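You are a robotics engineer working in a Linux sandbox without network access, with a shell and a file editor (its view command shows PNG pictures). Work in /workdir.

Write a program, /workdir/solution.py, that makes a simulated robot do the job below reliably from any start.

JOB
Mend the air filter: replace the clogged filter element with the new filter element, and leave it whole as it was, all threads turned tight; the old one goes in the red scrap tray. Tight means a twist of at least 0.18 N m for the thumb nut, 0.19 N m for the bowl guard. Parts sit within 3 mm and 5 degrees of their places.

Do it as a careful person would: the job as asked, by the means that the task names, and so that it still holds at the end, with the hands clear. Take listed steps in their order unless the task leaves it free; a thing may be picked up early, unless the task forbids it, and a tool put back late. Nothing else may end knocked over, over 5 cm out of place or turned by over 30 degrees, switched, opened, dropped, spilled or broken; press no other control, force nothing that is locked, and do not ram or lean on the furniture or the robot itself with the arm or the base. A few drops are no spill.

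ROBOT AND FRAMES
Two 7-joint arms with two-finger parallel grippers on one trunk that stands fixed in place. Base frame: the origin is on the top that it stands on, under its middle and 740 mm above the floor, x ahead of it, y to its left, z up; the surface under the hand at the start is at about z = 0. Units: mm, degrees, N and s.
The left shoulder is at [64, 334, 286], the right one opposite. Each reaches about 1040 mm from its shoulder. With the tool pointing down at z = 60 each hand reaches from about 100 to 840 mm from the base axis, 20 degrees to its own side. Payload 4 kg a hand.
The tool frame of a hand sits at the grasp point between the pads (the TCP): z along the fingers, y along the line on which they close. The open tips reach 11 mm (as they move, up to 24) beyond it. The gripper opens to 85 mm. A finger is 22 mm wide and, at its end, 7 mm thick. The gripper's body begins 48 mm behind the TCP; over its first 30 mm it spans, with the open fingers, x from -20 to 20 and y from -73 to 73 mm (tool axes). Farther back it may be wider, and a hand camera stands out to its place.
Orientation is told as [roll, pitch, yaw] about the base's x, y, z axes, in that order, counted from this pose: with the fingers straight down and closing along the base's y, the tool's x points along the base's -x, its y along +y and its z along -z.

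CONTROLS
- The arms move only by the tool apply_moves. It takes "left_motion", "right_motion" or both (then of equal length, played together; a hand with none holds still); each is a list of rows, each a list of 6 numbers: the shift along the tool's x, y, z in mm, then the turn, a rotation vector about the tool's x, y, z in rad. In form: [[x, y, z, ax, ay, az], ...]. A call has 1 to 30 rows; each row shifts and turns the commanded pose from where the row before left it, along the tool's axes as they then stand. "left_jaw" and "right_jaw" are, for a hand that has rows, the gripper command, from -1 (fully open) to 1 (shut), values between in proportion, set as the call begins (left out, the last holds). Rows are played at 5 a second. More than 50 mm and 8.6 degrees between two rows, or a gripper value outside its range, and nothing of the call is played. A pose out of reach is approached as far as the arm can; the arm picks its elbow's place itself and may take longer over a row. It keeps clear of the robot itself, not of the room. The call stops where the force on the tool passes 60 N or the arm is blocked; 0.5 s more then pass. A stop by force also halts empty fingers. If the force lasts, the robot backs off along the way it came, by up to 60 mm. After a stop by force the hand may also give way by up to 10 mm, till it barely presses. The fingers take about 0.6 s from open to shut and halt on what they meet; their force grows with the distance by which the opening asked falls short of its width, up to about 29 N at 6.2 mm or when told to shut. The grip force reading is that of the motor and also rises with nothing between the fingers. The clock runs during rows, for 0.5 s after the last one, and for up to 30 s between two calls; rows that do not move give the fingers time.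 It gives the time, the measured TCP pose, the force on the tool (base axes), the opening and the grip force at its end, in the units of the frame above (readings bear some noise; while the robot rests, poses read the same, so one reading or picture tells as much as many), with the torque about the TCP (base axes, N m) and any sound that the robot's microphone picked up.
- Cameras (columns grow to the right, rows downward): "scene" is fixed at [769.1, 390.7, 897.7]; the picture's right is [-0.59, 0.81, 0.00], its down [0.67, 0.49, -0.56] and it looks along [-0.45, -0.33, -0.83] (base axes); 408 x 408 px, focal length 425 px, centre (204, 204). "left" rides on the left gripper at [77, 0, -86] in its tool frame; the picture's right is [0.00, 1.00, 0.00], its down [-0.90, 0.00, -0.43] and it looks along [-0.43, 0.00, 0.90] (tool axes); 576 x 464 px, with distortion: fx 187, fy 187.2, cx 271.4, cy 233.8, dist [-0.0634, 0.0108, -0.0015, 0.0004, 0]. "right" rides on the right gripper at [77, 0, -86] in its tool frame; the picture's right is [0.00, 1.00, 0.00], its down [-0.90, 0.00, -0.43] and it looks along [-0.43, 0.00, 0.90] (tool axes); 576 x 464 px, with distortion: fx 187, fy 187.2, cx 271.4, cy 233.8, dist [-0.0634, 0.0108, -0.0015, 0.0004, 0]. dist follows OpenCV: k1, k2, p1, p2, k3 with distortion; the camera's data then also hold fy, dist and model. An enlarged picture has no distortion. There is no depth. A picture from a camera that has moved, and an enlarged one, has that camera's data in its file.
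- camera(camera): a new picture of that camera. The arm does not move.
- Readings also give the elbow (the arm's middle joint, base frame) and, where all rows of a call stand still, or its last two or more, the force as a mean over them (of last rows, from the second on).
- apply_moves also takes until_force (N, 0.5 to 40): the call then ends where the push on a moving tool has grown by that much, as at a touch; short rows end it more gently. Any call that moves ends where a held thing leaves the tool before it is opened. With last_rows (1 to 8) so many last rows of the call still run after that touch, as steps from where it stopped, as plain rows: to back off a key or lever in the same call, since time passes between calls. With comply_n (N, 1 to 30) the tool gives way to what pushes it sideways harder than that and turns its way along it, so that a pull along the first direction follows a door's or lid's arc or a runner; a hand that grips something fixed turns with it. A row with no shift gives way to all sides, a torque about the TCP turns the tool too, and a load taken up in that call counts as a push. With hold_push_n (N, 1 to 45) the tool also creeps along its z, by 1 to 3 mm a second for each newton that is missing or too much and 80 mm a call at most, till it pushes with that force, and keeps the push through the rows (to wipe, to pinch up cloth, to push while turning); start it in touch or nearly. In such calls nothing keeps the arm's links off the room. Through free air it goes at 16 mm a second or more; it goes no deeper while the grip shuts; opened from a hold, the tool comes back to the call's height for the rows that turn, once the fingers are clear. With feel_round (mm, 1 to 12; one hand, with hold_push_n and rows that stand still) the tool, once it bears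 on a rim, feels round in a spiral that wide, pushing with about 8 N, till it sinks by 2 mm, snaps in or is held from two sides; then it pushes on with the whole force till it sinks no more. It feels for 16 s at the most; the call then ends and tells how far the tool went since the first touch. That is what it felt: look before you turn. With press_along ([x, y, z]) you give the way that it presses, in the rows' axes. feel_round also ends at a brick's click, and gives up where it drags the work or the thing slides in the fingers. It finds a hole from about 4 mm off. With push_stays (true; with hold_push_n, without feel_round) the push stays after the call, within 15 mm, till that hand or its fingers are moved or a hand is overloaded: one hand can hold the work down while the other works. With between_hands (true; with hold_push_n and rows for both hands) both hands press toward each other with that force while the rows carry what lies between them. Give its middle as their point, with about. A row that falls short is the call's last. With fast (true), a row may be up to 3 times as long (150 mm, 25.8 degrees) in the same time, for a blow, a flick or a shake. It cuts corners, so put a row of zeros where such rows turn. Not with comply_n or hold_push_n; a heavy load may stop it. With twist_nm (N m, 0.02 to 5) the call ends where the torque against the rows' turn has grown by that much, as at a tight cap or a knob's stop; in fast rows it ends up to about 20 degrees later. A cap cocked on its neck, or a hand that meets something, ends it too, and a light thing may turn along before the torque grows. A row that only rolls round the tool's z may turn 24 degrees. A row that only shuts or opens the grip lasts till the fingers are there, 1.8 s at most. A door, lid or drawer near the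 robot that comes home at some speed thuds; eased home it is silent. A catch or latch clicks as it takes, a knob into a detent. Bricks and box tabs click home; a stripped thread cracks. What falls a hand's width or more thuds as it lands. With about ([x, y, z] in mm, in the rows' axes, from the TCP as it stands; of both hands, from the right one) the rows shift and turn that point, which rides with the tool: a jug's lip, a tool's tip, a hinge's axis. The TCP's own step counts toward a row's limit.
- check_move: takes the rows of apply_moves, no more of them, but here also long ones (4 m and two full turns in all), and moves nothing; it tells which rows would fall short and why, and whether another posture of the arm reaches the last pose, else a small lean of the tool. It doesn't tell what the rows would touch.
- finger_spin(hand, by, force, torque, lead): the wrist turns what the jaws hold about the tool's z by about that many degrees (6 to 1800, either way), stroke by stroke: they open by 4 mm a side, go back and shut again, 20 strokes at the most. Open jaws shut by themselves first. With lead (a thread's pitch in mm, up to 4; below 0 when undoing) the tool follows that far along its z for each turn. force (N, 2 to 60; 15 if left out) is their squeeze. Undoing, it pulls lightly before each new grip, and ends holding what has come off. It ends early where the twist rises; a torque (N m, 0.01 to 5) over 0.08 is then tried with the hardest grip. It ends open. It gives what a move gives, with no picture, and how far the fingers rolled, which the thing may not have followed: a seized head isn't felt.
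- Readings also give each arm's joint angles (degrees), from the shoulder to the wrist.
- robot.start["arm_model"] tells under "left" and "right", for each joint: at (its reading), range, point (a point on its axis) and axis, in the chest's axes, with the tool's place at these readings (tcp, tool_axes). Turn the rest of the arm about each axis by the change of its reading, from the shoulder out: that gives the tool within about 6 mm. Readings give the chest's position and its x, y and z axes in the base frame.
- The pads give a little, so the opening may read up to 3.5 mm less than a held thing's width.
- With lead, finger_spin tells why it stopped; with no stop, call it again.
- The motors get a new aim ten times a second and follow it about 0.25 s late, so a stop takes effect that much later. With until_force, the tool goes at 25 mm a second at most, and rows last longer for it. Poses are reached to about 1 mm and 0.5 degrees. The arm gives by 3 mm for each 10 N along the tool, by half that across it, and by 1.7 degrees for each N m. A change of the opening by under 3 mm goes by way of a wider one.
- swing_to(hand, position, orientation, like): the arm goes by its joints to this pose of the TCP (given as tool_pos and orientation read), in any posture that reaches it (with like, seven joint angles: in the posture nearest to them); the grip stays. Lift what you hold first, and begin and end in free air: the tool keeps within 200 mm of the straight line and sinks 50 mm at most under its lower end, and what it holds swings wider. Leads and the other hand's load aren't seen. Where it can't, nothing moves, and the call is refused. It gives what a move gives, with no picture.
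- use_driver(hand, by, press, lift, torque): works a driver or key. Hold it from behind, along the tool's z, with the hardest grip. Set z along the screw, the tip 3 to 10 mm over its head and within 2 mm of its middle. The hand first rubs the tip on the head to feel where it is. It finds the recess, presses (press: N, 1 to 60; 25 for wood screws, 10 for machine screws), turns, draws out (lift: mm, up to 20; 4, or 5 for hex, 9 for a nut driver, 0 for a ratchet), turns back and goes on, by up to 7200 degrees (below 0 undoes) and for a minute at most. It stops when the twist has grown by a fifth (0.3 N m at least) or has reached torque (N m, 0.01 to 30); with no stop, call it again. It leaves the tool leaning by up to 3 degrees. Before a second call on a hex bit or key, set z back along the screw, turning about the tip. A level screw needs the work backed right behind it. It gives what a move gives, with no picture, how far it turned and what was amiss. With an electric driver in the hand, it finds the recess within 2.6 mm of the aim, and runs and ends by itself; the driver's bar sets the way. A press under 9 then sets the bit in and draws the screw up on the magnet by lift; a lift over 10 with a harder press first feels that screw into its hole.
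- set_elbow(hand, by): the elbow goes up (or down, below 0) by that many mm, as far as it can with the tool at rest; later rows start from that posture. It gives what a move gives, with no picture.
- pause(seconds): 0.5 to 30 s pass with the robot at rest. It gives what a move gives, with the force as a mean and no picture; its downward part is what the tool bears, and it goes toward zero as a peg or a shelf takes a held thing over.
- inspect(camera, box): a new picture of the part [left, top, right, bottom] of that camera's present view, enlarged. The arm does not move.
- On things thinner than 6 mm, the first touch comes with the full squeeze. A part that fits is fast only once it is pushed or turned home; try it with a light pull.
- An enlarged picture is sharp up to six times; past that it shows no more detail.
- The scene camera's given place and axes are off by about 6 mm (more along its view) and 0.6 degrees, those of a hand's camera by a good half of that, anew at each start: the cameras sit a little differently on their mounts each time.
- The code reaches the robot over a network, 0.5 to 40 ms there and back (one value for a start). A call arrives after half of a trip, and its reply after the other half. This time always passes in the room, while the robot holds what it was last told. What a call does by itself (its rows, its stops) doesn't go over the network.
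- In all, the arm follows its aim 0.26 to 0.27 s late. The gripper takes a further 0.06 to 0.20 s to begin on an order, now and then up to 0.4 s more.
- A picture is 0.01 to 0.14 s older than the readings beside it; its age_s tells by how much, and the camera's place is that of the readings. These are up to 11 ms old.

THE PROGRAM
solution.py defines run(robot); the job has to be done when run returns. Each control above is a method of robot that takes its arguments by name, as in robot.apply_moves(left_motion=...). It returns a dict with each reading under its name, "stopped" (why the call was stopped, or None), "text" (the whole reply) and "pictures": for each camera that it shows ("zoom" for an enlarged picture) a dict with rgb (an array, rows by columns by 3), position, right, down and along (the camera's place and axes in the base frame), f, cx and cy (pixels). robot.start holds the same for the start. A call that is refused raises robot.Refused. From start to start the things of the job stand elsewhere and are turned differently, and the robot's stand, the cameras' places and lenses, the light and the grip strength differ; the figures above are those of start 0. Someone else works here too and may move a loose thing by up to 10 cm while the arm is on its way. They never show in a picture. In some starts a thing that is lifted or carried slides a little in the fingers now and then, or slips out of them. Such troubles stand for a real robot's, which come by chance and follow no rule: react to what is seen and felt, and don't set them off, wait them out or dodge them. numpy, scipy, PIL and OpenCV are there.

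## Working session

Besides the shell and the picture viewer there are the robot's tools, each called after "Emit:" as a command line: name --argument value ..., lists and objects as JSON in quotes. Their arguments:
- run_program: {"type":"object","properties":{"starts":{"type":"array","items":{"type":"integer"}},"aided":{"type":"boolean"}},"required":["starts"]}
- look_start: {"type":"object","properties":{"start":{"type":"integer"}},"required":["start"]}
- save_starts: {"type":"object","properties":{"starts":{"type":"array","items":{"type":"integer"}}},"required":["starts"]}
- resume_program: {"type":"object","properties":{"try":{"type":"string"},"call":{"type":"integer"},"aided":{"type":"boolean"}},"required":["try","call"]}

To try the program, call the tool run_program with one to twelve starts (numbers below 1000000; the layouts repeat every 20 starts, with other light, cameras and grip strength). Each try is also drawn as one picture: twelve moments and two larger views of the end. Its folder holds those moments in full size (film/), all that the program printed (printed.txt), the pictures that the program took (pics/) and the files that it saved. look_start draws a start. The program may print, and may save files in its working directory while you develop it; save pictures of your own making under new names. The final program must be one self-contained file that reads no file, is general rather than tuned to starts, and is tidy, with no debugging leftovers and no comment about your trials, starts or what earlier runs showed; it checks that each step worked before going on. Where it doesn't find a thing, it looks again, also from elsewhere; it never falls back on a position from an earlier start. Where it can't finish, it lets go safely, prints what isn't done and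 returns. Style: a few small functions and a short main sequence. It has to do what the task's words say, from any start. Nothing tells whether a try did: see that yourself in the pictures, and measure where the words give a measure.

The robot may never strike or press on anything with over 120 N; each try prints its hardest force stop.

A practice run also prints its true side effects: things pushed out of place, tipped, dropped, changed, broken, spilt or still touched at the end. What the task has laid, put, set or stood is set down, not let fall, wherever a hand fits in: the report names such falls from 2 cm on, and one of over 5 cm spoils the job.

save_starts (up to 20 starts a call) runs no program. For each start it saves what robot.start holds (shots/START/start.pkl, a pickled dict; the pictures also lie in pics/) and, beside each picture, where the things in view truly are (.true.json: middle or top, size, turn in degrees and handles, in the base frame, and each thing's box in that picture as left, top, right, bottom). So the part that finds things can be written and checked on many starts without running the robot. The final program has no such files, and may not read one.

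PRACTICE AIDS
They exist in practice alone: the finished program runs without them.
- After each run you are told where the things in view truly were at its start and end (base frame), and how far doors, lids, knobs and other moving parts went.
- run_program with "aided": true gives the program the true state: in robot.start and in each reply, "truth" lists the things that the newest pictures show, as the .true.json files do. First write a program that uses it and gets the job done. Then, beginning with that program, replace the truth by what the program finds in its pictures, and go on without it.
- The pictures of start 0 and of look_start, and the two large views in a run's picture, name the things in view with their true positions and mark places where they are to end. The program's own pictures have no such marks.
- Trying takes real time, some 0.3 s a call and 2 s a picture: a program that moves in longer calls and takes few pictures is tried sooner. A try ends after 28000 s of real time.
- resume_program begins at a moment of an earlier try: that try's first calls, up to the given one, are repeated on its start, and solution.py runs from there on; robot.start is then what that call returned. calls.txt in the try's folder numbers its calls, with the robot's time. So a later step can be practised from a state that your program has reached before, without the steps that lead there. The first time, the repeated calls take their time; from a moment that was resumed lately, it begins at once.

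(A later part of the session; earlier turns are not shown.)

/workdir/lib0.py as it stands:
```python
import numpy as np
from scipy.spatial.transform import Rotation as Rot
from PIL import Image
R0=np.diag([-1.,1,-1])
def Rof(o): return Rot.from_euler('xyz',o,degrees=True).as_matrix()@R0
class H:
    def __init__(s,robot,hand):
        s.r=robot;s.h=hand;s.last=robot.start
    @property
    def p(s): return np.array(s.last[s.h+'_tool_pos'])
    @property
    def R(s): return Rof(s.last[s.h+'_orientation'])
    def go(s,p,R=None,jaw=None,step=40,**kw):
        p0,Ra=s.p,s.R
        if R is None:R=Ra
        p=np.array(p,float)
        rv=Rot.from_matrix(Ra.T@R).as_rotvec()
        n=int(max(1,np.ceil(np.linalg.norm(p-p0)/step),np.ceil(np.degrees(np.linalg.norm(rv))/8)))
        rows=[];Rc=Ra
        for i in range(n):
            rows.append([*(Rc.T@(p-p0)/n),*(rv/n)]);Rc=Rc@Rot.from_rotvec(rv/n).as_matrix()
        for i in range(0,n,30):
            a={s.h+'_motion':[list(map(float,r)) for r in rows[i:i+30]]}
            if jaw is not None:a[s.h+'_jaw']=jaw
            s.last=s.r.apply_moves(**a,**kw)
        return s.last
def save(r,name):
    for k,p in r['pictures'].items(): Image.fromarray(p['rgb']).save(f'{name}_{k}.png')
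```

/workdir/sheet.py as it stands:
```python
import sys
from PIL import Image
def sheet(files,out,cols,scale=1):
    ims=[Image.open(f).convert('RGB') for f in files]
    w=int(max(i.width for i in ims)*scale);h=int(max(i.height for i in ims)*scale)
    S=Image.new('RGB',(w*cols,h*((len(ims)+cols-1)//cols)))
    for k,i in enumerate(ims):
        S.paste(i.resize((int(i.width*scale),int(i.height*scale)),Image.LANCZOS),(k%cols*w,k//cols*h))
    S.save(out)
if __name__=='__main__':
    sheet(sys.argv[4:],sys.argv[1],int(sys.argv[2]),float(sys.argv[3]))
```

```bash
cd /workdir; ls -R runs/002_start9 | head -60; cat runs/002_start9/calls.txt; python3 sheet.py v/a.png 4 1.2 $(ls runs/002_start9/pics/*zoom*.png | head -8)
```

```text
runs/002_start9:
calls.txt
film
film.png
pics
printed.txt
solution.py

runs/002_start9/film:
00_0s.png
01_0s.png
02_0s.png
03_0s.png
04_0s.png
05_0s.png
06_3s.png
07_3s.png
08_3s.png
09_3s.png
10_3s.png
11_3s.png

runs/002_start9/pics:
000_left.json
000_left.png
000_right.json
000_right.png
000_scene.json
000_scene.png
001_zoom.json
001_zoom.png
002_zoom.json
002_zoom.png
003_zoom.json
003_zoom.png
004_zoom.json
004_zoom.png
005_zoom.json
005_zoom.png
006_zoom.json
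006_zoom.png
007_zoom.json
007_zoom.png
008_zoom.json
008_zoom.png
010_right.json
010_right.png
011_zoom.json
011_zoom.png
1 0.1 s inspect
2 0.1 s inspect
3 0.2 s inspect
4 0.2 s inspect
5 0.2 s inspect
6 0.3 s inspect
7 0.3 s inspect
8 0.3 s inspect
9 3.3 s apply_moves
10 3.3 s camera
11 3.4 s inspect
```

View /workdir/v/a.png

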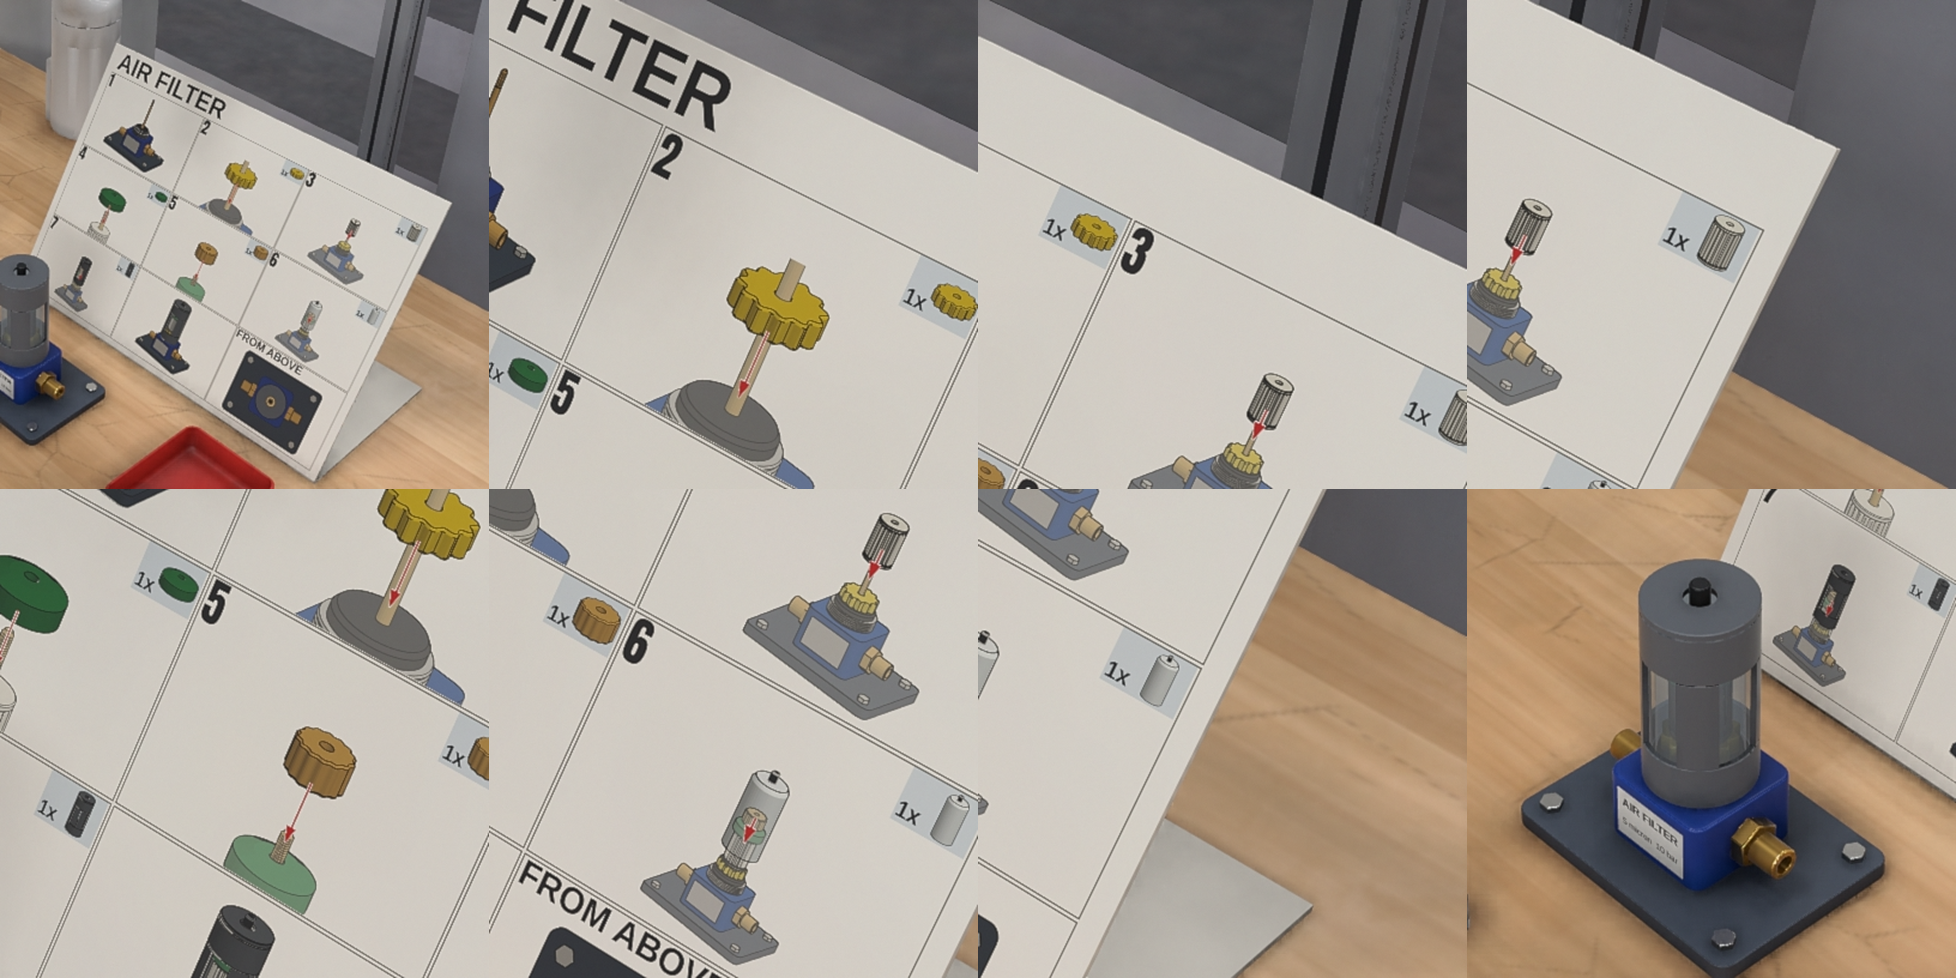

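```bash
cd /workdir; cat >> lib0.py <<'E'
def brief(r,h):
    keep=[l for l in r['text'].split('\n') if not l.startswith(('left' if h=='right' else 'right','chest')) and 'elbow' not in l]
    print(' | '.join(keep).replace(h+'_',''))
def truth(r,skip=('air filter leaflet','scrap')):
    for t in r.get('truth',[]):
        if t['name'] not in skip: print('   T',t['name'],t.get('centre'),t['size'],t['yaw'],t.get('tilt'),t.get('foot_top_z'))
E
cat > solution.py <<'E'
import sys; sys.path.insert(0,'/workdir')
from lib0 import *
def run(robot):
    h=H(robot,'right')
    B=lambda r:brief(r,'right')
    B(h.go([390,-85,230],Rof([0,0,0])))
    r=robot.camera(camera='right')
    robot.inspect(camera='right',box=[200,160,344,304])
    B(h.go([390,-85,138],Rof([0,0,0])))
    r=robot.camera(camera='right')
    for i in range(2):
        h.last=r=robot.finger_spin(hand='right',by=-720,force=25,lead=-2)
        B(r); truth(r)
        truth(robot.inspect(camera='scene',box=[150,190,250,290]))
        if r['right_grip_force']>5: break
    r=robot.camera(camera='right')
E
```

```text
(no output)
```

Emit:
run_program --starts '[9]' --aided true

```text
start 9: the program ran to its end; ended at 137 s after 10 calls; force stops 0; side effects: none; picture: runs/003_start9/film.png
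truly, at the start (base frame, mm): swirl ring middle [390.0, -85.0, 71.0], turned 0.0 degrees; new filter element middle [346.0, -211.0, 20.0], turned 102.0 degrees; clear filter bowl middle [390.0, -85.0, 112.0], turned 0.0 degrees; bowl guard middle [390.0, -85.0, 103.0], turned 0.0 degrees; clogged filter element middle [390.0, -85.0, 96.0], turned 0.0 degrees; scrap top [625.0, -85.0, 4.0], turned 0.0 degrees; air filter leaflet middle [475.0, 122.0, 133.0], turned 1.0 degrees; red scrap tray middle [625.0, -85.0, 18.0], turned 0.0 degrees
truly, at the end (base frame, mm): swirl ring middle [390.0, -85.0, 71.0], turned 0.0 degrees; new filter element middle [346.0, -211.0, 20.0], turned 102.0 degrees; baffle disc middle [390.0, -85.0, 122.0], turned 0.0 degrees; clear filter bowl middle [390.0, -85.0, 112.0], turned 0.0 degrees; bowl guard middle [390.0, -85.0, 109.0], turned -100.0 degrees; clogged filter element middle [390.0, -85.0, 96.0], turned 0.0 degrees; scrap top [625.0, -85.0, 4.0], turned 0.0 degrees; air filter leaflet middle [475.0, 122.0, 133.0], turned 1.0 degrees; red scrap tray middle [625.0, -85.0, 18.0], turned 0.0 degrees
bowl guard [390.0, -85.0, 106.0] [56.0, 56.0, 105.0] -100.0 0 [54.0, 159.0]
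   T clogged filter element [390.0, -85.0, 96.0] [30.0, 30.0, 40.0] 0.0 0 [76.0, 116.0]
   T red scrap tray [625.0, -85.0, 18.0] [110.0, 130.0, 35.0] 0.0 0 [0.0, 35.0]
   T swirl ring [390.0, -85.0, 71.0] [36.0, 36.0, 10.0] 0.0 0 [66.0, 76.0]
   T new filter element [346.0, -211.0, 20.0] [30.0, 30.0, 40.0] 102.0 0 [0.0, 40.0]
   T baffle disc [390.0, -85.0, 122.0] [39.0, 39.0, 12.0] 0.0 0 [116.0, 128.0]
   T clear filter bowl [390.0, -85.0, 112.0] [48.0, 48.0, 103.0] 0.0 0 [60.0, 163.0]
   T thumb nut [390.0, -85.0, 135.0] [27.0, 27.0, 14.0] 0.0 0 [128.0, 142.0]
   T bowl guard [390.0, -85.0, 106.0] [56.0, 56.0, 105.0] -100.0 0 [54.0, 159.0]
   T clogged filter element [390.0, -85.0, 96.0] [30.0, 30.0, 40.0] 0.0 0 [76.0, 116.0]
   T red scrap tray [625.0, -85.0, 18.0] [110.0, 130.0, 35.0] 0.0 0 [0.0, 35.0]
clock: 137.2 | tool_pos: [389.6, -85.2, 147.9] | orientation: [0.3, -0.6, 79.2] | ft_force: [0.1, 0.2, 0.2] | mean force: [0.23, -0.05, -0.28] | torque: [0.0, 0.02, -0.02] | opening: 69.8 | grip_force: 0.1 | joint angles: [-8.5, 51.8, -79.0, 105.8, 54.1, 71.1, 171.8] | fingers rolled: -720.0 | strokes: 5
   T swirl ring [390.0, -85.0, 71.0] [36.0, 36.0, 10.0] 0.0 0 [66.0, 76.0]
   T new filter element [346.0, -211.0, 20.0] [30.0, 30.0, 40.0] 102.0 0 [0.0, 40.0]
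   T baffle disc [390.0, -85.0, 122.0] [39.0, 39.0, 12.0] 0.0 0 [116.0, 128.0]
   T clear filter bowl [390.0, -85.0, 112.0] [48.0, 48.0, 103.0] 0.0 0 [60.0, 163.0]
   T thumb nut [390.0, -85.0, 135.0] [27.0, 27.0, 14.0] 0.0 0 [128.0, 142.0]
   T bowl guard [390.0, -85.0, 109.0] [56.0, 56.0, 105.0] -100.0 0 [57.0, 161.0]
   T clogged filter element [390.0, -85.0, 96.0] [30.0, 30.0, 40.0] 0.0 0 [76.0, 116.0]
   T red scrap tray [625.0, -85.0, 18.0] [110.0, 130.0, 35.0] 0.0 0 [0.0, 35.0]
   T swirl ring [390.0, -85.0, 71.0] [36.0, 36.0, 10.0] 0.0 0 [66.0, 76.0]
   T new filter element [346.0, -211.0, 20.0] [30.0, 30.0, 40.0] 102.0 0 [0.0, 40.0]
   T baffle disc [390.0, -85.0, 122.0] [39.0, 39.0, 12.0] 0.0 0 [116.0, 128.0]
   T clear filter bowl [390.0, -85.0, 112.0] [48.0, 48.0, 103.0] 0.0 0 [60.0, 163.0]
   T thumb nut [390.0, -85.0, 135.0] [27.0, 27.0, 14.0] 0.0 0 [128.0, 142.0]
   T bowl guard [390.0, -85.0, 109.0] [56.0, 56.0, 105.0] -100.0 0 [57.0, 161.0]
   T clogged filter element [390.0, -85.0, 96.0] [30.0, 30.0, 40.0] 0.0 0 [76.0, 116.0]
   T red scrap tray [625.0, -85.0, 18.0] [110.0, 130.0, 35.0] 0.0 0 [0.0, 35.0]
```

```bash
cd /workdir; grep -v '^   T' runs/003_start9/printed.txt; ls runs/003_start9/pics/*.png; python3 sheet.py v/a.png 3 1 $(ls runs/003_start9/pics/*.png | tail -n +4)
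```

```text
clock: 2.2 | tool_pos: [389.2, -85.8, 229.4] | orientation: [-0.1, -0.1, 0.0] | ft_force: [-0.3, -0.7, 0.4] | torque: [0.0, 0.01, -0.01] | opening: 85.2 | grip_force: 0.0 | joint angles: [-6.0, 33.1, -66.1, 98.0, 32.2, 70.5, 112.0] | right joints allow a turn about the tool's z of: [320.0, -100.0]
clock: 3.4 | tool_pos: [389.1, -83.7, 138.7] | orientation: [-0.1, 0.0, 0.0] | ft_force: [-0.1, 0.2, 0.7] | torque: [0.02, -0.02, -0.02] | opening: 85.2 | grip_force: 0.1 | joint angles: [-1.0, 39.7, -58.7, 106.3, 40.4, 57.8, 105.0] | right joints allow a turn about the tool's z of: [360.0, -100.0]
clock: 66.1 | tool_pos: [390.4, -84.7, 143.2] | orientation: [-0.3, 0.0, 79.7] | ft_force: [0.4, -1.5, 0.5] | mean force: [-0.05, 0.09, -0.01] | torque: [0.01, 0.0, 0.02] | opening: 69.8 | grip_force: 0.0 | joint angles: [-7.1, 50.2, -75.9, 106.0, 53.1, 69.1, 173.0] | fingers rolled: -620.0 | strokes: 5
clock: 137.2 | tool_pos: [389.6, -85.2, 147.9] | orientation: [0.3, -0.6, 79.2] | ft_force: [0.1, 0.2, 0.2] | mean force: [0.23, -0.05, -0.28] | torque: [0.0, 0.02, -0.02] | opening: 69.8 | grip_force: 0.1 | joint angles: [-8.5, 51.8, -79.0, 105.8, 54.1, 71.1, 171.8] | fingers rolled: -720.0 | strokes: 5
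runs/003_start9/pics/000_left.png
runs/003_start9/pics/000_right.png
runs/003_start9/pics/000_scene.png
runs/003_start9/pics/002_right.png
runs/003_start9/pics/003_zoom.png
runs/003_start9/pics/005_right.png
runs/003_start9/pics/008_zoom.png
runs/003_start9/pics/011_zoom.png
runs/003_start9/pics/012_right.png
```

View /workdir/v/a.png

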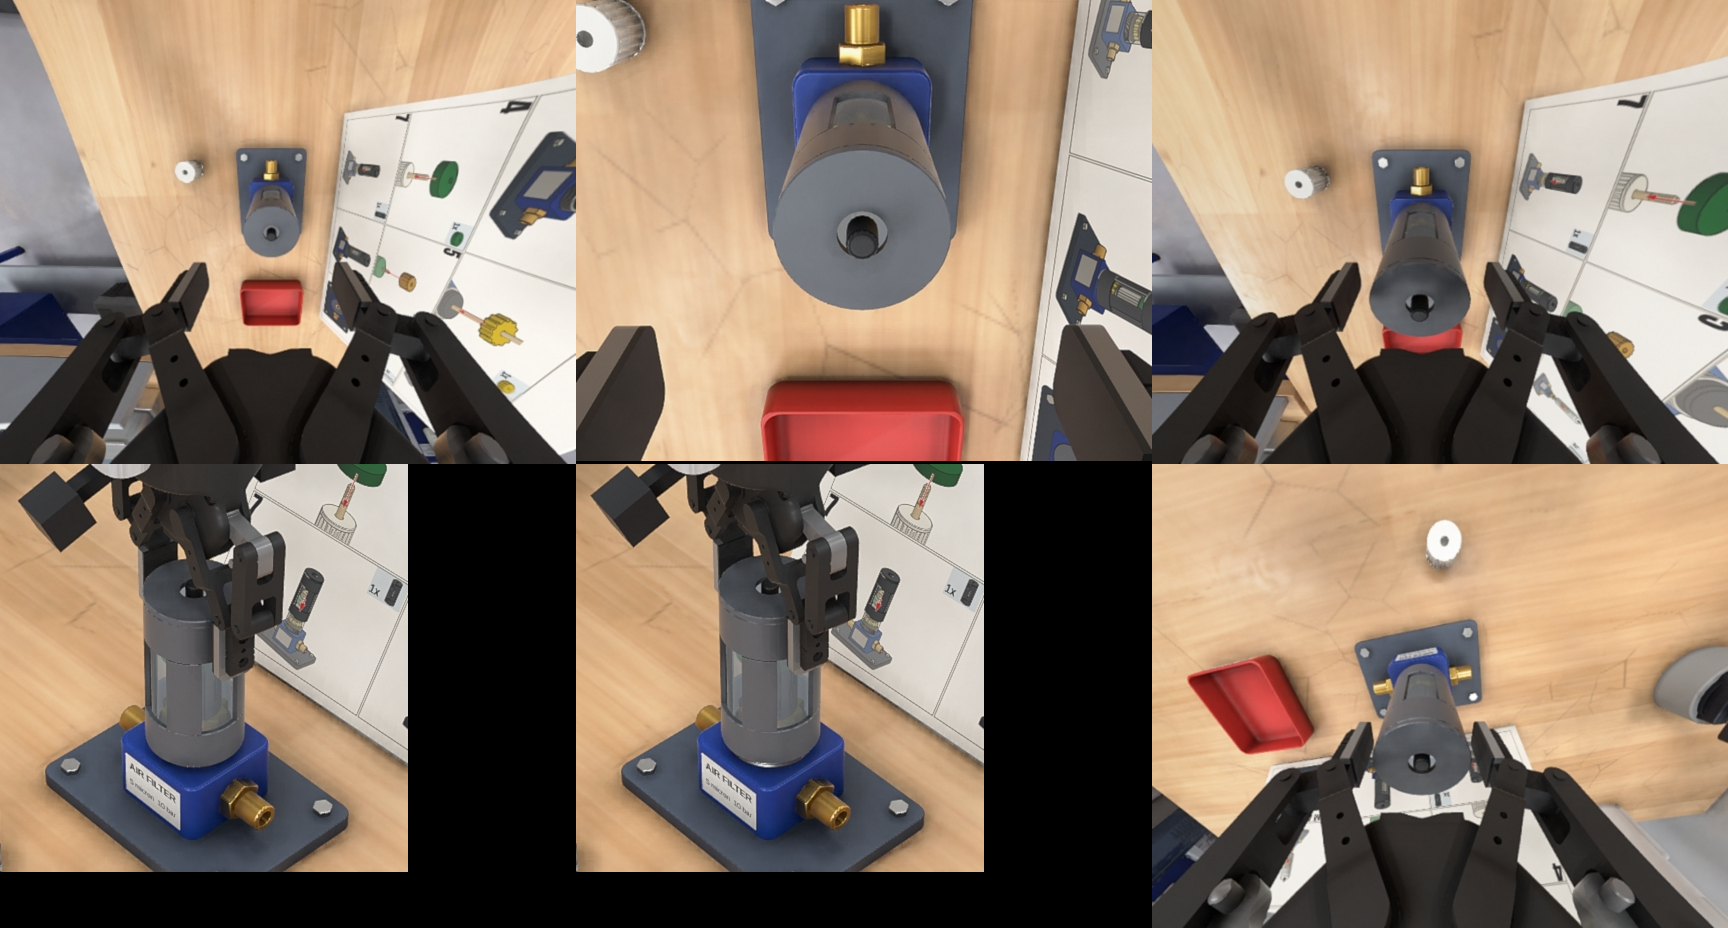

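```bash
cd /workdir; cat runs/003_start9/calls.txt; cat > solution.py <<'E'
import sys; sys.path.insert(0,'/workdir')
from lib0 import *
def run(robot):
    h=H(robot,'right')
    B=lambda r:brief(r,'right')
    def T(r,names):
        for t in r.get('truth',[]):
            if any(n in t['name'] for n in names): print('   T',t['name'],t.get('centre'),t['yaw'],t.get('tilt'),t.get('foot_top_z'))
    for i in range(6):
        h.last=r=robot.finger_spin(hand='right',by=-360,force=25,lead=-1.5)
        B(r); T(r,['guard','bowl'])
        if r['right_grip_force']>5: break
    print(r['text'])
    robot.inspect(camera='scene',box=[150,190,250,290])
    B(h.go(h.p+[0,0,20]));T(h.last,['guard','bowl'])
    robot.inspect(camera='scene',box=[150,190,250,290])
    B(h.go(h.p+[0,0,110],step=20));T(h.last,['guard','bowl'])
    robot.inspect(camera='scene',box=[140,140,260,260])
    r=robot.camera(camera='right')
E
```

```text
1 2.2 s apply_moves
2 2.2 s camera
3 2.2 s inspect
4 3.4 s apply_moves
5 3.4 s camera
6 66.1 s finger_spin
7 66.1 s inspect
8 137.2 s finger_spin
9 137.2 s inspect
10 137.3 s camera
```

Emit:
resume_program --try "003_start9" --call 8 --aided true

```text
start 9: the program ran to its end; ended at 480 s after 12 calls; force stops 0; side effects: none; picture: runs/004_start9/film.png
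truly, at the start (base frame, mm): swirl ring middle [390.0, -85.0, 71.0], turned 0.0 degrees; new filter element middle [346.0, -211.0, 20.0], turned 102.0 degrees; clear filter bowl middle [390.0, -85.0, 112.0], turned 0.0 degrees; bowl guard middle [390.0, -85.0, 103.0], turned 0.0 degrees; clogged filter element middle [390.0, -85.0, 96.0], turned 0.0 degrees; scrap top [625.0, -85.0, 4.0], turned 0.0 degrees; air filter leaflet middle [475.0, 122.0, 133.0], turned 1.0 degrees; red scrap tray middle [625.0, -85.0, 18.0], turned 0.0 degrees
truly, at the end (base frame, mm): swirl ring middle [390.0, -85.0, 71.0], turned 0.0 degrees; new filter element middle [346.0, -211.0, 20.0], turned 102.0 degrees; baffle disc middle [390.0, -85.0, 122.0], turned 0.0 degrees; clear filter bowl middle [390.0, -86.0, 111.0], turned 0.0 degrees; thumb nut middle [390.0, -85.0, 135.0], turned 0.0 degrees; bowl guard middle [390.0, -85.0, 109.0], turned -3.0 degrees; clogged filter element middle [390.0, -85.0, 96.0], turned 0.0 degrees; scrap top [625.0, -85.0, 4.0], turned 0.0 degrees; air filter leaflet middle [475.0, 122.0, 133.0], turned 1.0 degrees; red scrap tray middle [625.0, -85.0, 18.0], turned 0.0 degrees
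.5, 0.6, -75.6] | ft_force: [0.2, -0.2, 0.3] | mean force: [-0.07, -0.16, -0.18] | torque: [0.01, 0.0, -0.01] | opening: 69.6 | grip_force: 0.0 | joint angles: [9.4, 27.0, -37.9, 104.2, 19.6, 54.9, 48.8] | fingers rolled: -360.0 | strokes: 9
   T clear filter bowl [390.0, -85.0, 112.0] 0.0 0 [60.0, 163.0]
   T bowl guard [390.0, -85.0, 109.0] -1.0 0 [57.0, 161.0]
clock: 477.5 | tool_pos: [389.5, -86.9, 186.8] | orientation: [0.3, -0.6, -6.5] | ft_force: [-0.1, 0.6, 0.2] | mean force: [-0.28, -0.04, 0.8] | torque: [-0.01, -0.01, -0.02] | opening: 0.0 | grip_force: 26.1 | joint angles: [-1.1, 31.9, -55.7, 103.3, 30.5, 60.6, 107.5] | fingers rolled: -173.0 | strokes: 4 | stopped: the grip shut on nothing
   T clear filter bowl [390.0, -86.0, 111.0] 0.0 0 [60.0, 163.0]
   T bowl guard [390.0, -85.0, 109.0] -3.0 0 [57.0, 161.0]
clock: 477.5
left_tool_pos: [359.1, 111.9, 420.8]
left_orientation: [0.0, 0.0, 0.0]
left_ft_force: [-0.3, 0.0, -0.8]
left_mean force: [0.12, -0.13, 0.0]
left_torque: [0.0, -0.03, -0.02]
left_opening: 85.0
left_grip_force: 0.0
left_joint angles: [33.8, 7.9, -2.5, 77.1, 0.3, 95.0, 143.7]
left_elbow: [111.0, 302.6, 703.1]
right_tool_pos: [389.5, -86.9, 186.8]
right_orientation: [0.3, -0.6, -6.5]
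right_ft_force: [-0.1, 0.6, 0.2]
right_mean force: [-0.28, -0.04, 0.8]
right_torque: [-0.01, -0.01, -0.02]
right_opening: 0.0
right_grip_force: 26.1
right_joint angles: [-1.1, 31.9, -55.7, 103.3, 30.5, 60.6, 107.5]
right_elbow: [279.6, -340.2, 646.0]
chest position: [-0.0, -0.2, 285.7]
chest axes: [[1.0, 0.0, 0.0], [0.0, 1.0, 0.0], [0.0, 0.0, 1.0]]
fingers rolled: -173.0
strokes: 4
stopped: the grip shut on nothing
clock: 478.3 | tool_pos: [389.2, -87.6, 205.4] | orientation: [0.3, -0.7, -6.5] | ft_force: [-0.3, 0.1, -0.1] | torque: [0.03, -0.01, -0.03] | opening: 0.0 | grip_force: 24.8 | joint angles: [-2.2, 30.4, -57.1, 101.6, 28.9, 63.2, 108.9] | right joints allow a turn about the tool's z of: [320.0, -110.0]
   T clear filter bowl [390.0, -86.0, 111.0] 0.0 0 [60.0, 163.0]
   T bowl guard [390.0, -85.0, 109.0] -3.0 0 [57.0, 161.0]
clock: 480.1 | tool_pos: [388.7, -88.5, 316.9] | orientation: [0.4, -0.7, -6.5] | ft_force: [-0.6, 0.2, 1.0] | torque: [0.0, 0.04, 0.0] | opening: 0.0 | grip_force: 25.8 | joint angles: [-5.7, 23.8, -61.9, 87.8, 21.6, 80.4, 116.0] | right joints allow a turn about the tool's z of: [310.0, -100.0]
   T clear filter bowl [390.0, -86.0, 111.0] 0.0 0 [60.0, 163.0]
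   T bowl guard [390.0, -85.0, 109.0] -3.0 0 [57.0, 161.0]
```

```bash
cd /workdir; head -24 runs/004_start9/printed.txt; cat runs/004_start9/calls.txt
```

```text
clock: 192.1 | tool_pos: [388.2, -88.8, 157.1] | orientation: [-0.2, -0.6, 78.2] | ft_force: [0.1, 0.5, 0.8] | mean force: [0.21, -0.35, 0.11] | torque: [-0.02, 0.01, 0.0] | opening: 85.1 | grip_force: 0.0 | joint angles: [-9.6, 52.0, -81.6, 106.0, 54.6, 73.1, 169.9] | fingers rolled: -360.0 | strokes: 4
   T clear filter bowl [390.0, -85.0, 112.0] 0.0 0 [60.0, 163.0]
   T bowl guard [390.0, -85.0, 109.0] -3.0 0 [57.0, 161.0]
clock: 247.2 | tool_pos: [389.6, -85.4, 163.7] | orientation: [-0.7, -1.0, 78.5] | ft_force: [0.2, -0.4, 0.3] | mean force: [-0.17, 0.11, -0.34] | torque: [0.02, -0.01, 0.01] | opening: 69.6 | grip_force: 0.0 | joint angles: [-9.0, 48.7, -78.8, 105.5, 51.8, 70.6, 172.6] | fingers rolled: -360.0 | strokes: 6
   T clear filter bowl [390.0, -85.0, 112.0] 0.0 0 [60.0, 163.0]
   T bowl guard [390.0, -85.0, 109.0] -1.0 0 [57.0, 161.0]
clock: 316.8 | tool_pos: [389.4, -84.9, 166.3] | orientation: [-0.7, 0.2, 156.6] | ft_force: [-0.3, -0.5, -0.4] | mean force: [-0.16, -0.01, 0.11] | torque: [0.01, 0.04, -0.01] | opening: 69.0 | grip_force: 0.0 | joint angles: [33.6, 22.9, -3.7, 106.2, 1.6, 50.3, -61.4] | fingers rolled: -237.0 | strokes: 7 | stopped: it turns too hard, or the strokes slip, at about 0.92 N m
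   T clear filter bowl [390.0, -85.0, 112.0] 0.0 0 [60.0, 163.0]
   T bowl guard [390.0, -85.0, 109.0] -4.0 0 [57.0, 161.0]
clock: 365.7 | tool_pos: [390.5, -86.1, 171.1] | orientation: [0.3, 0.2, -69.3] | ft_force: [-0.5, -0.9, 0.1] | mean force: [-0.14, 0.15, -0.2] | torque: [-0.02, 0.05, 0.01] | opening: 70.5 | grip_force: 0.1 | joint angles: [9.8, 27.6, -37.4, 104.5, 20.2, 54.4, 54.8] | fingers rolled: -286.0 | strokes: 6 | stopped: it turns too hard, or the strokes slip, at about 1.00 N m
   T clear filter bowl [390.0, -85.0, 112.0] 0.0 0 [60.0, 163.0]
   T bowl guard [390.0, -85.0, 109.0] -5.0 0 [57.0, 161.0]
clock: 439.6 | tool_pos: [389.5, -83.9, 177.4] | orientation: [0.5, 0.6, -75.6] | ft_force: [0.2, -0.2, 0.3] | mean force: [-0.07, -0.16, -0.18] | torque: [0.01, 0.0, -0.01] | opening: 69.6 | grip_force: 0.0 | joint angles: [9.4, 27.0, -37.9, 104.2, 19.6, 54.9, 48.8] | fingers rolled: -360.0 | strokes: 9
   T clear filter bowl [390.0, -85.0, 112.0] 0.0 0 [60.0, 163.0]
   T bowl guard [390.0, -85.0, 109.0] -1.0 0 [57.0, 161.0]
clock: 477.5 | tool_pos: [389.5, -86.9, 186.8] | orientation: [0.3, -0.6, -6.5] | ft_force: [-0.1, 0.6, 0.2] | mean force: [-0.28, -0.04, 0.8] | torque: [-0.01, -0.01, -0.02] | opening: 0.0 | grip_force: 26.1 | joint angles: [-1.1, 31.9, -55.7, 103.3, 30.5, 60.6, 107.5] | fingers rolled: -173.0 | strokes: 4 | stopped: the grip shut on nothing
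   T clear filter bowl [390.0, -86.0, 111.0] 0.0 0 [60.0, 163.0]
   T bowl guard [390.0, -85.0, 109.0] -3.0 0 [57.0, 161.0]
clock: 477.5
left_tool_pos: [359.1, 111.9, 420.8]
left_orientation: [0.0, 0.0, 0.0]
left_ft_force: [-0.3, 0.0, -0.8]
left_mean force: [0.12, -0.13, 0.0]
left_torque: [0.0, -0.03, -0.02]
1 2.2 s apply_moves
2 2.2 s camera
3 2.2 s inspect
4 3.4 s apply_moves
5 3.4 s camera
6 66.1 s finger_spin
7 66.1 s inspect
8 134.4 s finger_spin
9 192.1 s finger_spin
10 247.2 s finger_spin
11 316.8 s finger_spin
12 365.7 s finger_spin
13 439.6 s finger_spin
14 477.5 s finger_spin
15 477.5 s inspect
16 478.3 s apply_moves
17 478.3 s inspect
18 480.1 s apply_moves
19 480.1 s inspect
20 480.1 s camera
```

View /workdir/runs/004_start9/film.png

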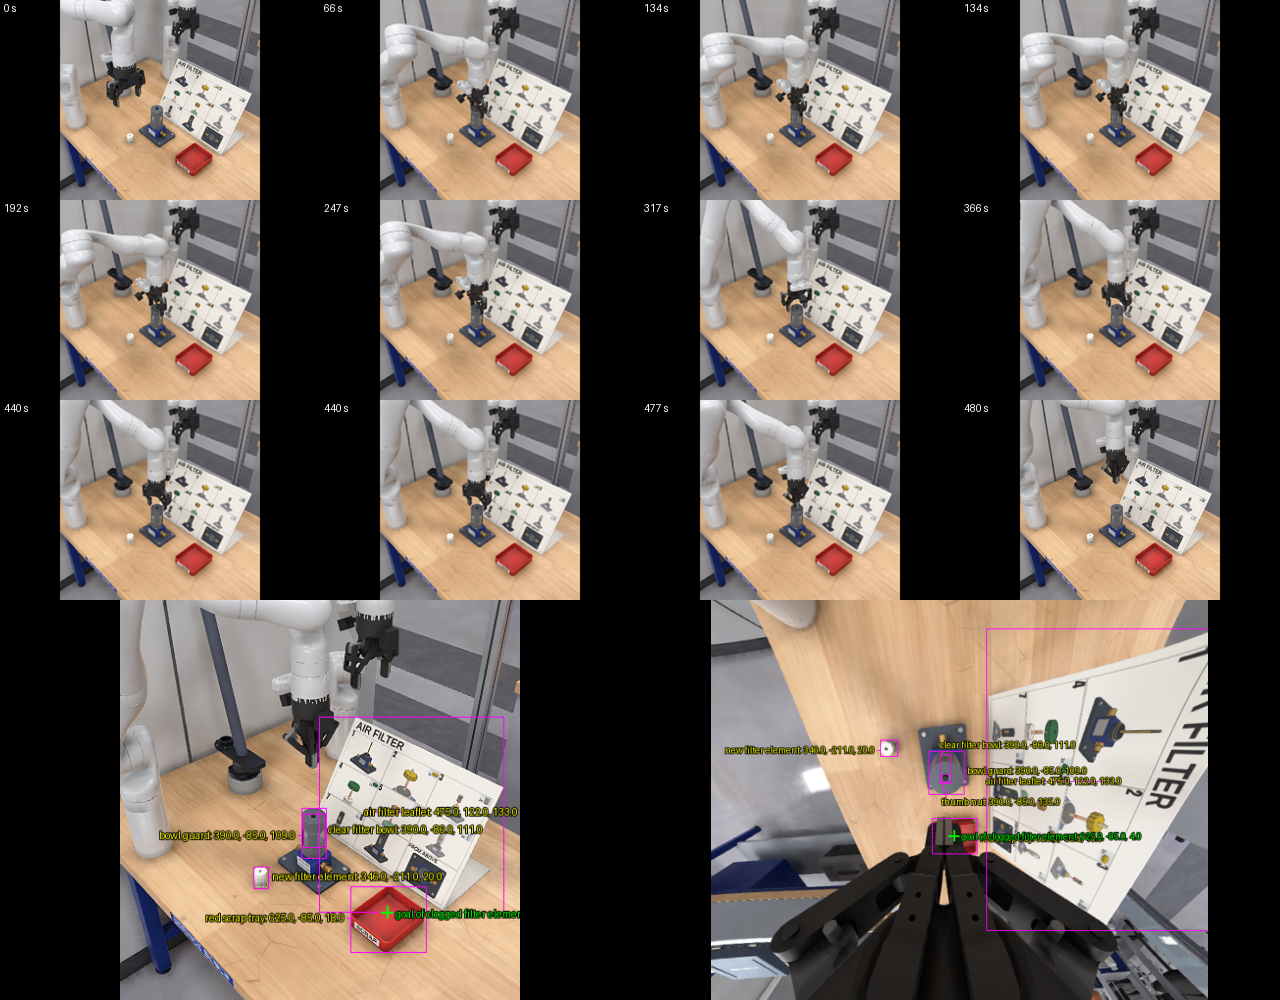

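```bash
cd /workdir; cat >> lib0.py <<'E'
def T(r,names):
    for t in r.get('truth',[]):
        if any(n in t['name'] for n in names): print('   T',t['name'],t.get('centre'),t['yaw'],t.get('tilt'),t.get('foot_top_z'))
def S(r,h='right'):
    print(r['clock'],r[h+'_tool_pos'],r[h+'_orientation'],'F',r.get(h+'_mean force',r[h+'_ft_force']),'M',r[h+'_torque'],'op',r[h+'_opening'],r[h+'_grip_force'],r['stopped'],{k:v for k,v in r.items() if not k.startswith(('left','right','chest','clock','text','truth','pictures','stopped'))})
def mv(h,rows,jaw=None,**kw):
    a={h.h+'_motion':[list(map(float,r)) for r in rows]}
    if jaw is not None:a[h.h+'_jaw']=jaw
    h.last=h.r.apply_moves(**a,**kw); S(h.last,h.h); return h.last
Z=[0,0,0,0,0,0]
E
cat > solution.py <<'E'
import sys; sys.path.insert(0,'/workdir')
from lib0 import *
def run(robot):
    h=H(robot,'right')
    S(h.go([390,-85,145],Rof([0,0,-60])))
    S(h.go([390,-85,145],Rof([0,0,-60])))
    mv(h,[Z]*6,jaw=1);T(h.last,['guard'])
    for i in range(7):
        mv(h,[[0,0,-1.5/18,0,0,-np.radians(20)],Z,Z]);T(h.last,['guard'])
    for i in range(8):
        mv(h,[[0,0,-2,0,0,0],Z,Z]);T(h.last,['guard'])
    robot.inspect(camera='scene',box=[150,190,250,290])
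E
```

```text
(no output)
```

Emit:
resume_program --try "003_start9" --call 8 --aided true

```text
start 9: the program ran to its end; ended at 159 s after 19 calls; force stops 0; side effects: af guard is still touched; picture: runs/005_start9/film.png
truly, at the start (base frame, mm): swirl ring middle [390.0, -85.0, 71.0], turned 0.0 degrees; new filter element middle [346.0, -211.0, 20.0], turned 102.0 degrees; clear filter bowl middle [390.0, -85.0, 112.0], turned 0.0 degrees; bowl guard middle [390.0, -85.0, 103.0], turned 0.0 degrees; clogged filter element middle [390.0, -85.0, 96.0], turned 0.0 degrees; scrap top [625.0, -85.0, 4.0], turned 0.0 degrees; air filter leaflet middle [475.0, 122.0, 133.0], turned 1.0 degrees; red scrap tray middle [625.0, -85.0, 18.0], turned 0.0 degrees
truly, at the end (base frame, mm): swirl ring middle [390.0, -85.0, 71.0], turned 0.0 degrees; new filter element middle [346.0, -211.0, 20.0], turned 102.0 degrees; baffle disc middle [390.0, -85.0, 122.0], turned 0.0 degrees; clear filter bowl middle [390.0, -85.0, 112.0], turned 0.0 degrees; bowl guard middle [390.0, -84.0, 123.0], turned -100.0 degrees; clogged filter element middle [390.0, -85.0, 96.0], turned 0.0 degrees; scrap top [625.0, -85.0, 4.0], turned 0.0 degrees; air filter leaflet middle [475.0, 122.0, 133.0], turned 1.0 degrees; red scrap tray middle [625.0, -85.0, 18.0], turned 0.0 degrees
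.32, -0.03] op 56.2 33.8 None {}
   T bowl guard [390.0, -85.0, 109.0] 140.0 0 [56.0, 161.0]
143.3 [389.8, -85.0, 146.8] [0.0, -0.1, -19.8] F [-2.53, -3.42, 6.06] M [0.08, -0.32, -0.08] op 56.2 34.2 None {}
   T bowl guard [390.0, -85.0, 109.0] 160.0 0 [56.0, 161.0]
144.5 [390.4, -84.4, 147.0] [-0.4, 0.2, -0.2] F [-0.54, -1.48, 5.28] M [-0.11, -0.07, -0.02] op 56.2 34.0 None {}
   T bowl guard [390.0, -85.0, 109.0] 180.0 1 [56.0, 162.0]
145.7 [389.9, -84.5, 146.9] [-0.2, -0.2, 19.9] F [0.38, -2.03, 6.87] M [-0.05, -0.05, 0.0] op 56.2 33.5 None {}
   T bowl guard [390.0, -85.0, 109.0] -160.0 0 [56.0, 161.0]
147.0 [390.2, -84.4, 146.9] [-0.2, 0.0, 40.2] F [0.35, -2.34, 4.77] M [-0.02, -0.07, -0.04] op 56.2 34.2 None {}
   T bowl guard [390.0, -84.0, 109.0] -140.0 0 [56.0, 162.0]
148.3 [390.1, -84.5, 146.9] [-0.2, 0.0, 60.2] F [0.56, -1.61, 4.1] M [-0.01, -0.1, -0.01] op 56.2 34.0 None {}
   T bowl guard [390.0, -84.0, 109.0] -120.0 0 [56.0, 162.0]
149.6 [389.9, -84.5, 146.9] [-0.2, 0.0, 79.9] F [0.66, -1.32, 4.16] M [0.02, -0.08, 0.01] op 56.2 33.8 None {}
   T bowl guard [390.0, -84.0, 109.0] -100.0 0 [56.0, 162.0]
150.7 [390.0, -84.5, 147.0] [0.0, 0.0, 80.2] F [0.37, -0.68, 0.81] M [0.02, -0.07, 0.01] op 56.2 34.4 None {}
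   T bowl guard [390.0, -84.0, 109.0] -100.0 0 [56.0, 162.0]
151.9 [390.4, -84.1, 149.3] [0.0, 0.0, 80.2] F [-0.54, -1.13, -1.45] M [-0.01, 0.0, 0.03] op 56.2 34.5 None {}
   T bowl guard [390.0, -84.0, 111.0] -100.0 0 [59.0, 164.0]
153.0 [390.6, -84.2, 150.7] [0.0, 0.0, 80.2] F [0.06, 0.1, -1.11] M [0.0, -0.01, 0.03] op 56.2 33.9 None {}
   T bowl guard [390.0, -84.0, 113.0] -100.0 0 [60.0, 165.0]
154.2 [390.6, -83.9, 152.7] [0.0, 0.0, 80.2] F [0.35, 0.04, -1.06] M [0.0, 0.03, 0.02] op 56.2 33.5 None {}
   T bowl guard [390.0, -84.0, 115.0] -100.0 0 [62.0, 167.0]
155.3 [390.2, -84.1, 155.2] [0.0, 0.0, 80.2] F [-0.17, -0.26, -1.01] M [0.03, 0.02, -0.04] op 56.2 34.3 None {}
   T bowl guard [390.0, -84.0, 117.0] -100.0 0 [65.0, 170.0]
156.5 [390.3, -84.1, 156.7] [0.0, 0.0, 80.2] F [0.05, -0.07, -0.79] M [-0.03, 0.02, -0.01] op 56.2 34.0 None {}
   T bowl guard [390.0, -84.0, 119.0] -100.0 0 [66.0, 171.0]
157.6 [390.1, -84.2, 158.4] [0.0, 0.0, 80.2] F [-0.2, 0.28, -1.45] M [0.01, 0.02, 0.0] op 56.2 34.2 None {}
   T bowl guard [390.0, -84.0, 120.0] -100.0 0 [68.0, 173.0]
158.8 [390.0, -84.1, 161.0] [0.0, 0.0, 80.2] F [-0.12, 0.11, -1.13] M [0.02, 0.04, -0.03] op 56.2 33.6 None {}
   T bowl guard [390.0, -84.0, 123.0] -100.0 0 [71.0, 176.0]
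```

```bash
cd /workdir; head -12 runs/005_start9/printed.txt; cat runs/005_start9/calls.txt | head -12
```

```text
138.5 [389.9, -84.9, 146.6] [0.2, 0.0, -60.2] F [-2.5, -2.6, 3.2] M [0.05, 0.02, 0.07] op 56.2 34.1 None {}
139.3 [389.9, -84.9, 146.6] [0.2, 0.0, -60.1] F [-3.8, -3.8, 5.0] M [0.25, -0.18, -0.09] op 56.2 33.9 None {}
141.0 [389.9, -84.8, 146.6] [0.2, -0.1, -60.0] F [-3.33, -2.97, 4.9] M [0.15, -0.19, -0.01] op 56.2 34.0 None {}
   T bowl guard [390.0, -85.0, 109.0] 120.0 0 [56.0, 161.0]
142.2 [389.9, -84.9, 146.7] [0.1, -0.1, -40.2] F [-3.3, -2.45, 5.5] M [0.1, -0.32, -0.03] op 56.2 33.8 None {}
   T bowl guard [390.0, -85.0, 109.0] 140.0 0 [56.0, 161.0]
143.3 [389.8, -85.0, 146.8] [0.0, -0.1, -19.8] F [-2.53, -3.42, 6.06] M [0.08, -0.32, -0.08] op 56.2 34.2 None {}
   T bowl guard [390.0, -85.0, 109.0] 160.0 0 [56.0, 161.0]
144.5 [390.4, -84.4, 147.0] [-0.4, 0.2, -0.2] F [-0.54, -1.48, 5.28] M [-0.11, -0.07, -0.02] op 56.2 34.0 None {}
   T bowl guard [390.0, -85.0, 109.0] 180.0 1 [56.0, 162.0]
145.7 [389.9, -84.5, 146.9] [-0.2, -0.2, 19.9] F [0.38, -2.03, 6.87] M [-0.05, -0.05, 0.0] op 56.2 33.5 None {}
   T bowl guard [390.0, -85.0, 109.0] -160.0 0 [56.0, 161.0]
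1 2.2 s apply_moves
2 2.2 s camera
3 2.2 s inspect
4 3.4 s apply_moves
5 3.4 s camera
6 66.1 s finger_spin
7 66.1 s inspect
8 134.4 s finger_spin
9 138.5 s apply_moves
10 139.3 s apply_moves
11 141.0 s apply_moves
12 142.2 s apply_moves
```

```bash
cd /workdir; cat > solution.py <<'E'
import sys; sys.path.insert(0,'/workdir')
from lib0 import *
def run(robot):
    h=H(robot,'right')
    S(h.go([390,-85,230],Rof([0,0,0])))
    robot.inspect(camera='scene',box=[150,190,250,290])
    S(h.go([390,-85,138],Rof([0,0,-100])))
    for i in range(3): S(h.go([390,-85,138],Rof([0,0,-100])))
    for k in range(9):
        mv(h,[Z],jaw=1)
        if k==0:
            for i in range(3): mv(h,[[0,0,0,0,0,-np.radians(2)],Z,Z]);T(h.last,['guard'])
            mv(h,[[0,0,-1.5*174/9/360,0,0,-np.radians(174/9)]]*9+[Z,Z]);T(h.last,['guard'])
        elif k<7:
            mv(h,[[0,0,-1.5/18,0,0,-np.radians(20)]]*9+[Z,Z]);T(h.last,['guard'])
        else:
            for i in range(9):
                mv(h,[[0,0,-1.5/18,0,0,-np.radians(20)]]+[Z,Z],twist_nm=0.3);T(h.last,['guard'])
        if k==8:break
        mv(h,[Z],jaw=-0.7)
        mv(h,[[0,0,0,0,0,np.radians(20)]]*9);T(h.last,['guard'])
    for i in range(5):
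        mv(h,[[0,0,-1,0,0,0],Z,Z]);T(h.last,['guard'])
    robot.inspect(camera='scene',box=[150,190,250,290])
E
```

```text
(no output)
```

Emit:
run_program --starts '[9]' --aided true

```text
start 9: the program ran to its end; ended at 109 s after 65 calls; force stops 0; side effects: af guard is still touched; picture: runs/006_start9/film.png
truly, at the start (base frame, mm): swirl ring middle [390.0, -85.0, 71.0], turned 0.0 degrees; new filter element middle [346.0, -211.0, 20.0], turned 102.0 degrees; clear filter bowl middle [390.0, -85.0, 112.0], turned 0.0 degrees; bowl guard middle [390.0, -85.0, 103.0], turned 0.0 degrees; clogged filter element middle [390.0, -85.0, 96.0], turned 0.0 degrees; scrap top [625.0, -85.0, 4.0], turned 0.0 degrees; air filter leaflet middle [475.0, 122.0, 133.0], turned 1.0 degrees; red scrap tray middle [625.0, -85.0, 18.0], turned 0.0 degrees
truly, at the end (base frame, mm): swirl ring middle [390.0, -85.0, 71.0], turned 0.0 degrees; new filter element middle [346.0, -211.0, 20.0], turned 102.0 degrees; baffle disc middle [390.0, -85.0, 122.0], turned 0.0 degrees; clear filter bowl middle [391.0, -86.0, 112.0], turned 0.0 degrees; bowl guard middle [391.0, -86.0, 115.0], turned -179.0 degrees; clogged filter element middle [390.0, -85.0, 96.0], turned 0.0 degrees; scrap top [625.0, -85.0, 4.0], turned 0.0 degrees; air filter leaflet middle [475.0, 122.0, 133.0], turned 1.0 degrees; red scrap tray middle [625.0, -85.0, 18.0], turned 0.0 degrees
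1.0]
93.0 [391.2, -85.9, 144.8] [0.0, 0.2, -99.8] F [-1.15, 0.72, 0.35] M [0.14, 0.13, -0.03] op 54.6 34.6 None {}
94.2 [391.1, -85.8, 144.8] [0.1, 0.2, -79.9] F [-1.54, 1.83, 0.28] M [0.16, 0.11, 0.04] op 54.6 34.8 None {}
   T bowl guard [391.0, -85.0, 109.0] 22.0 0 [56.0, 162.0]
95.3 [390.7, -85.2, 145.0] [0.3, 0.1, -59.7] F [-2.46, 1.63, 0.27] M [0.19, 0.14, 0.04] op 54.6 34.8 None {}
   T bowl guard [390.0, -85.0, 109.0] 42.0 0 [56.0, 161.0]
96.5 [390.4, -85.1, 145.0] [0.4, -0.1, -39.9] F [-1.8, 1.19, 0.24] M [0.13, 0.13, 0.02] op 54.6 34.9 None {}
   T bowl guard [390.0, -85.0, 109.0] 62.0 0 [56.0, 161.0]
97.7 [390.5, -84.8, 145.0] [0.2, -0.1, -19.9] F [-2.12, 1.22, 0.18] M [0.12, 0.15, 0.01] op 54.6 34.7 None {}
   T bowl guard [390.0, -85.0, 109.0] 82.0 0 [56.0, 162.0]
98.9 [390.3, -85.0, 145.5] [0.3, -0.3, 0.4] F [-2.25, 1.22, -0.44] M [0.13, 0.2, -0.03] op 54.6 35.4 None {}
   T bowl guard [390.0, -85.0, 109.0] 102.0 0 [57.0, 162.0]
100.0 [390.4, -84.9, 145.5] [0.3, -0.1, 20.3] F [-1.83, 1.57, -0.4] M [0.17, 0.15, -0.02] op 54.6 34.8 None {}
   T bowl guard [390.0, -85.0, 109.0] 122.0 0 [57.0, 162.0]
101.2 [390.2, -85.3, 145.4] [0.4, -0.3, 40.4] F [-2.41, 1.59, -0.23] M [0.17, 0.2, 0.01] op 54.6 34.6 None {}
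   T bowl guard [390.0, -85.0, 110.0] 142.0 0 [57.0, 162.0]
102.4 [389.9, -85.2, 145.0] [0.2, -0.4, 60.4] F [-2.66, 1.41, -0.42] M [0.11, 0.27, -0.01] op 54.6 34.7 None {}
   T bowl guard [390.0, -85.0, 109.0] 162.0 0 [57.0, 162.0]
103.6 [390.2, -85.4, 145.5] [0.4, -0.4, 80.3] F [-3.73, 2.05, -0.17] M [0.19, 0.36, -0.05] op 54.6 34.8 None {}
   T bowl guard [390.0, -85.0, 110.0] -178.0 0 [57.0, 162.0]
104.7 [390.1, -85.3, 145.9] [0.3, -0.4, 80.2] F [-3.14, 1.62, -1.35] M [0.12, 0.32, 0.01] op 54.6 34.7 None {}
   T bowl guard [390.0, -85.0, 110.0] -178.0 0 [58.0, 163.0]
105.9 [390.5, -85.7, 147.0] [0.3, -0.5, 80.3] F [-3.72, 1.96, -2.06] M [0.12, 0.28, 0.02] op 54.6 34.7 None {}
   T bowl guard [391.0, -86.0, 111.0] -178.0 0 [59.0, 164.0]
107.0 [390.5, -85.5, 148.1] [0.2, -0.4, 80.2] F [-2.97, 1.76, -2.49] M [0.18, 0.23, 0.0] op 54.6 35.3 None {}
   T bowl guard [391.0, -86.0, 112.0] -178.0 0 [60.0, 165.0]
108.2 [390.4, -86.2, 149.4] [-0.5, 0.0, 80.1] F [0.0, 0.6, -1.31] M [0.0, -0.02, -0.01] op 54.6 34.3 None {}
   T bowl guard [391.0, -87.0, 113.0] -179.0 1 [61.0, 166.0]
109.3 [391.1, -85.6, 150.7] [-0.4, 0.0, 80.1] F [-0.11, 0.06, -0.89] M [0.05, 0.01, 0.01] op 54.6 35.2 None {}
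   T bowl guard [391.0, -86.0, 115.0] -179.0 1 [62.0, 168.0]
```

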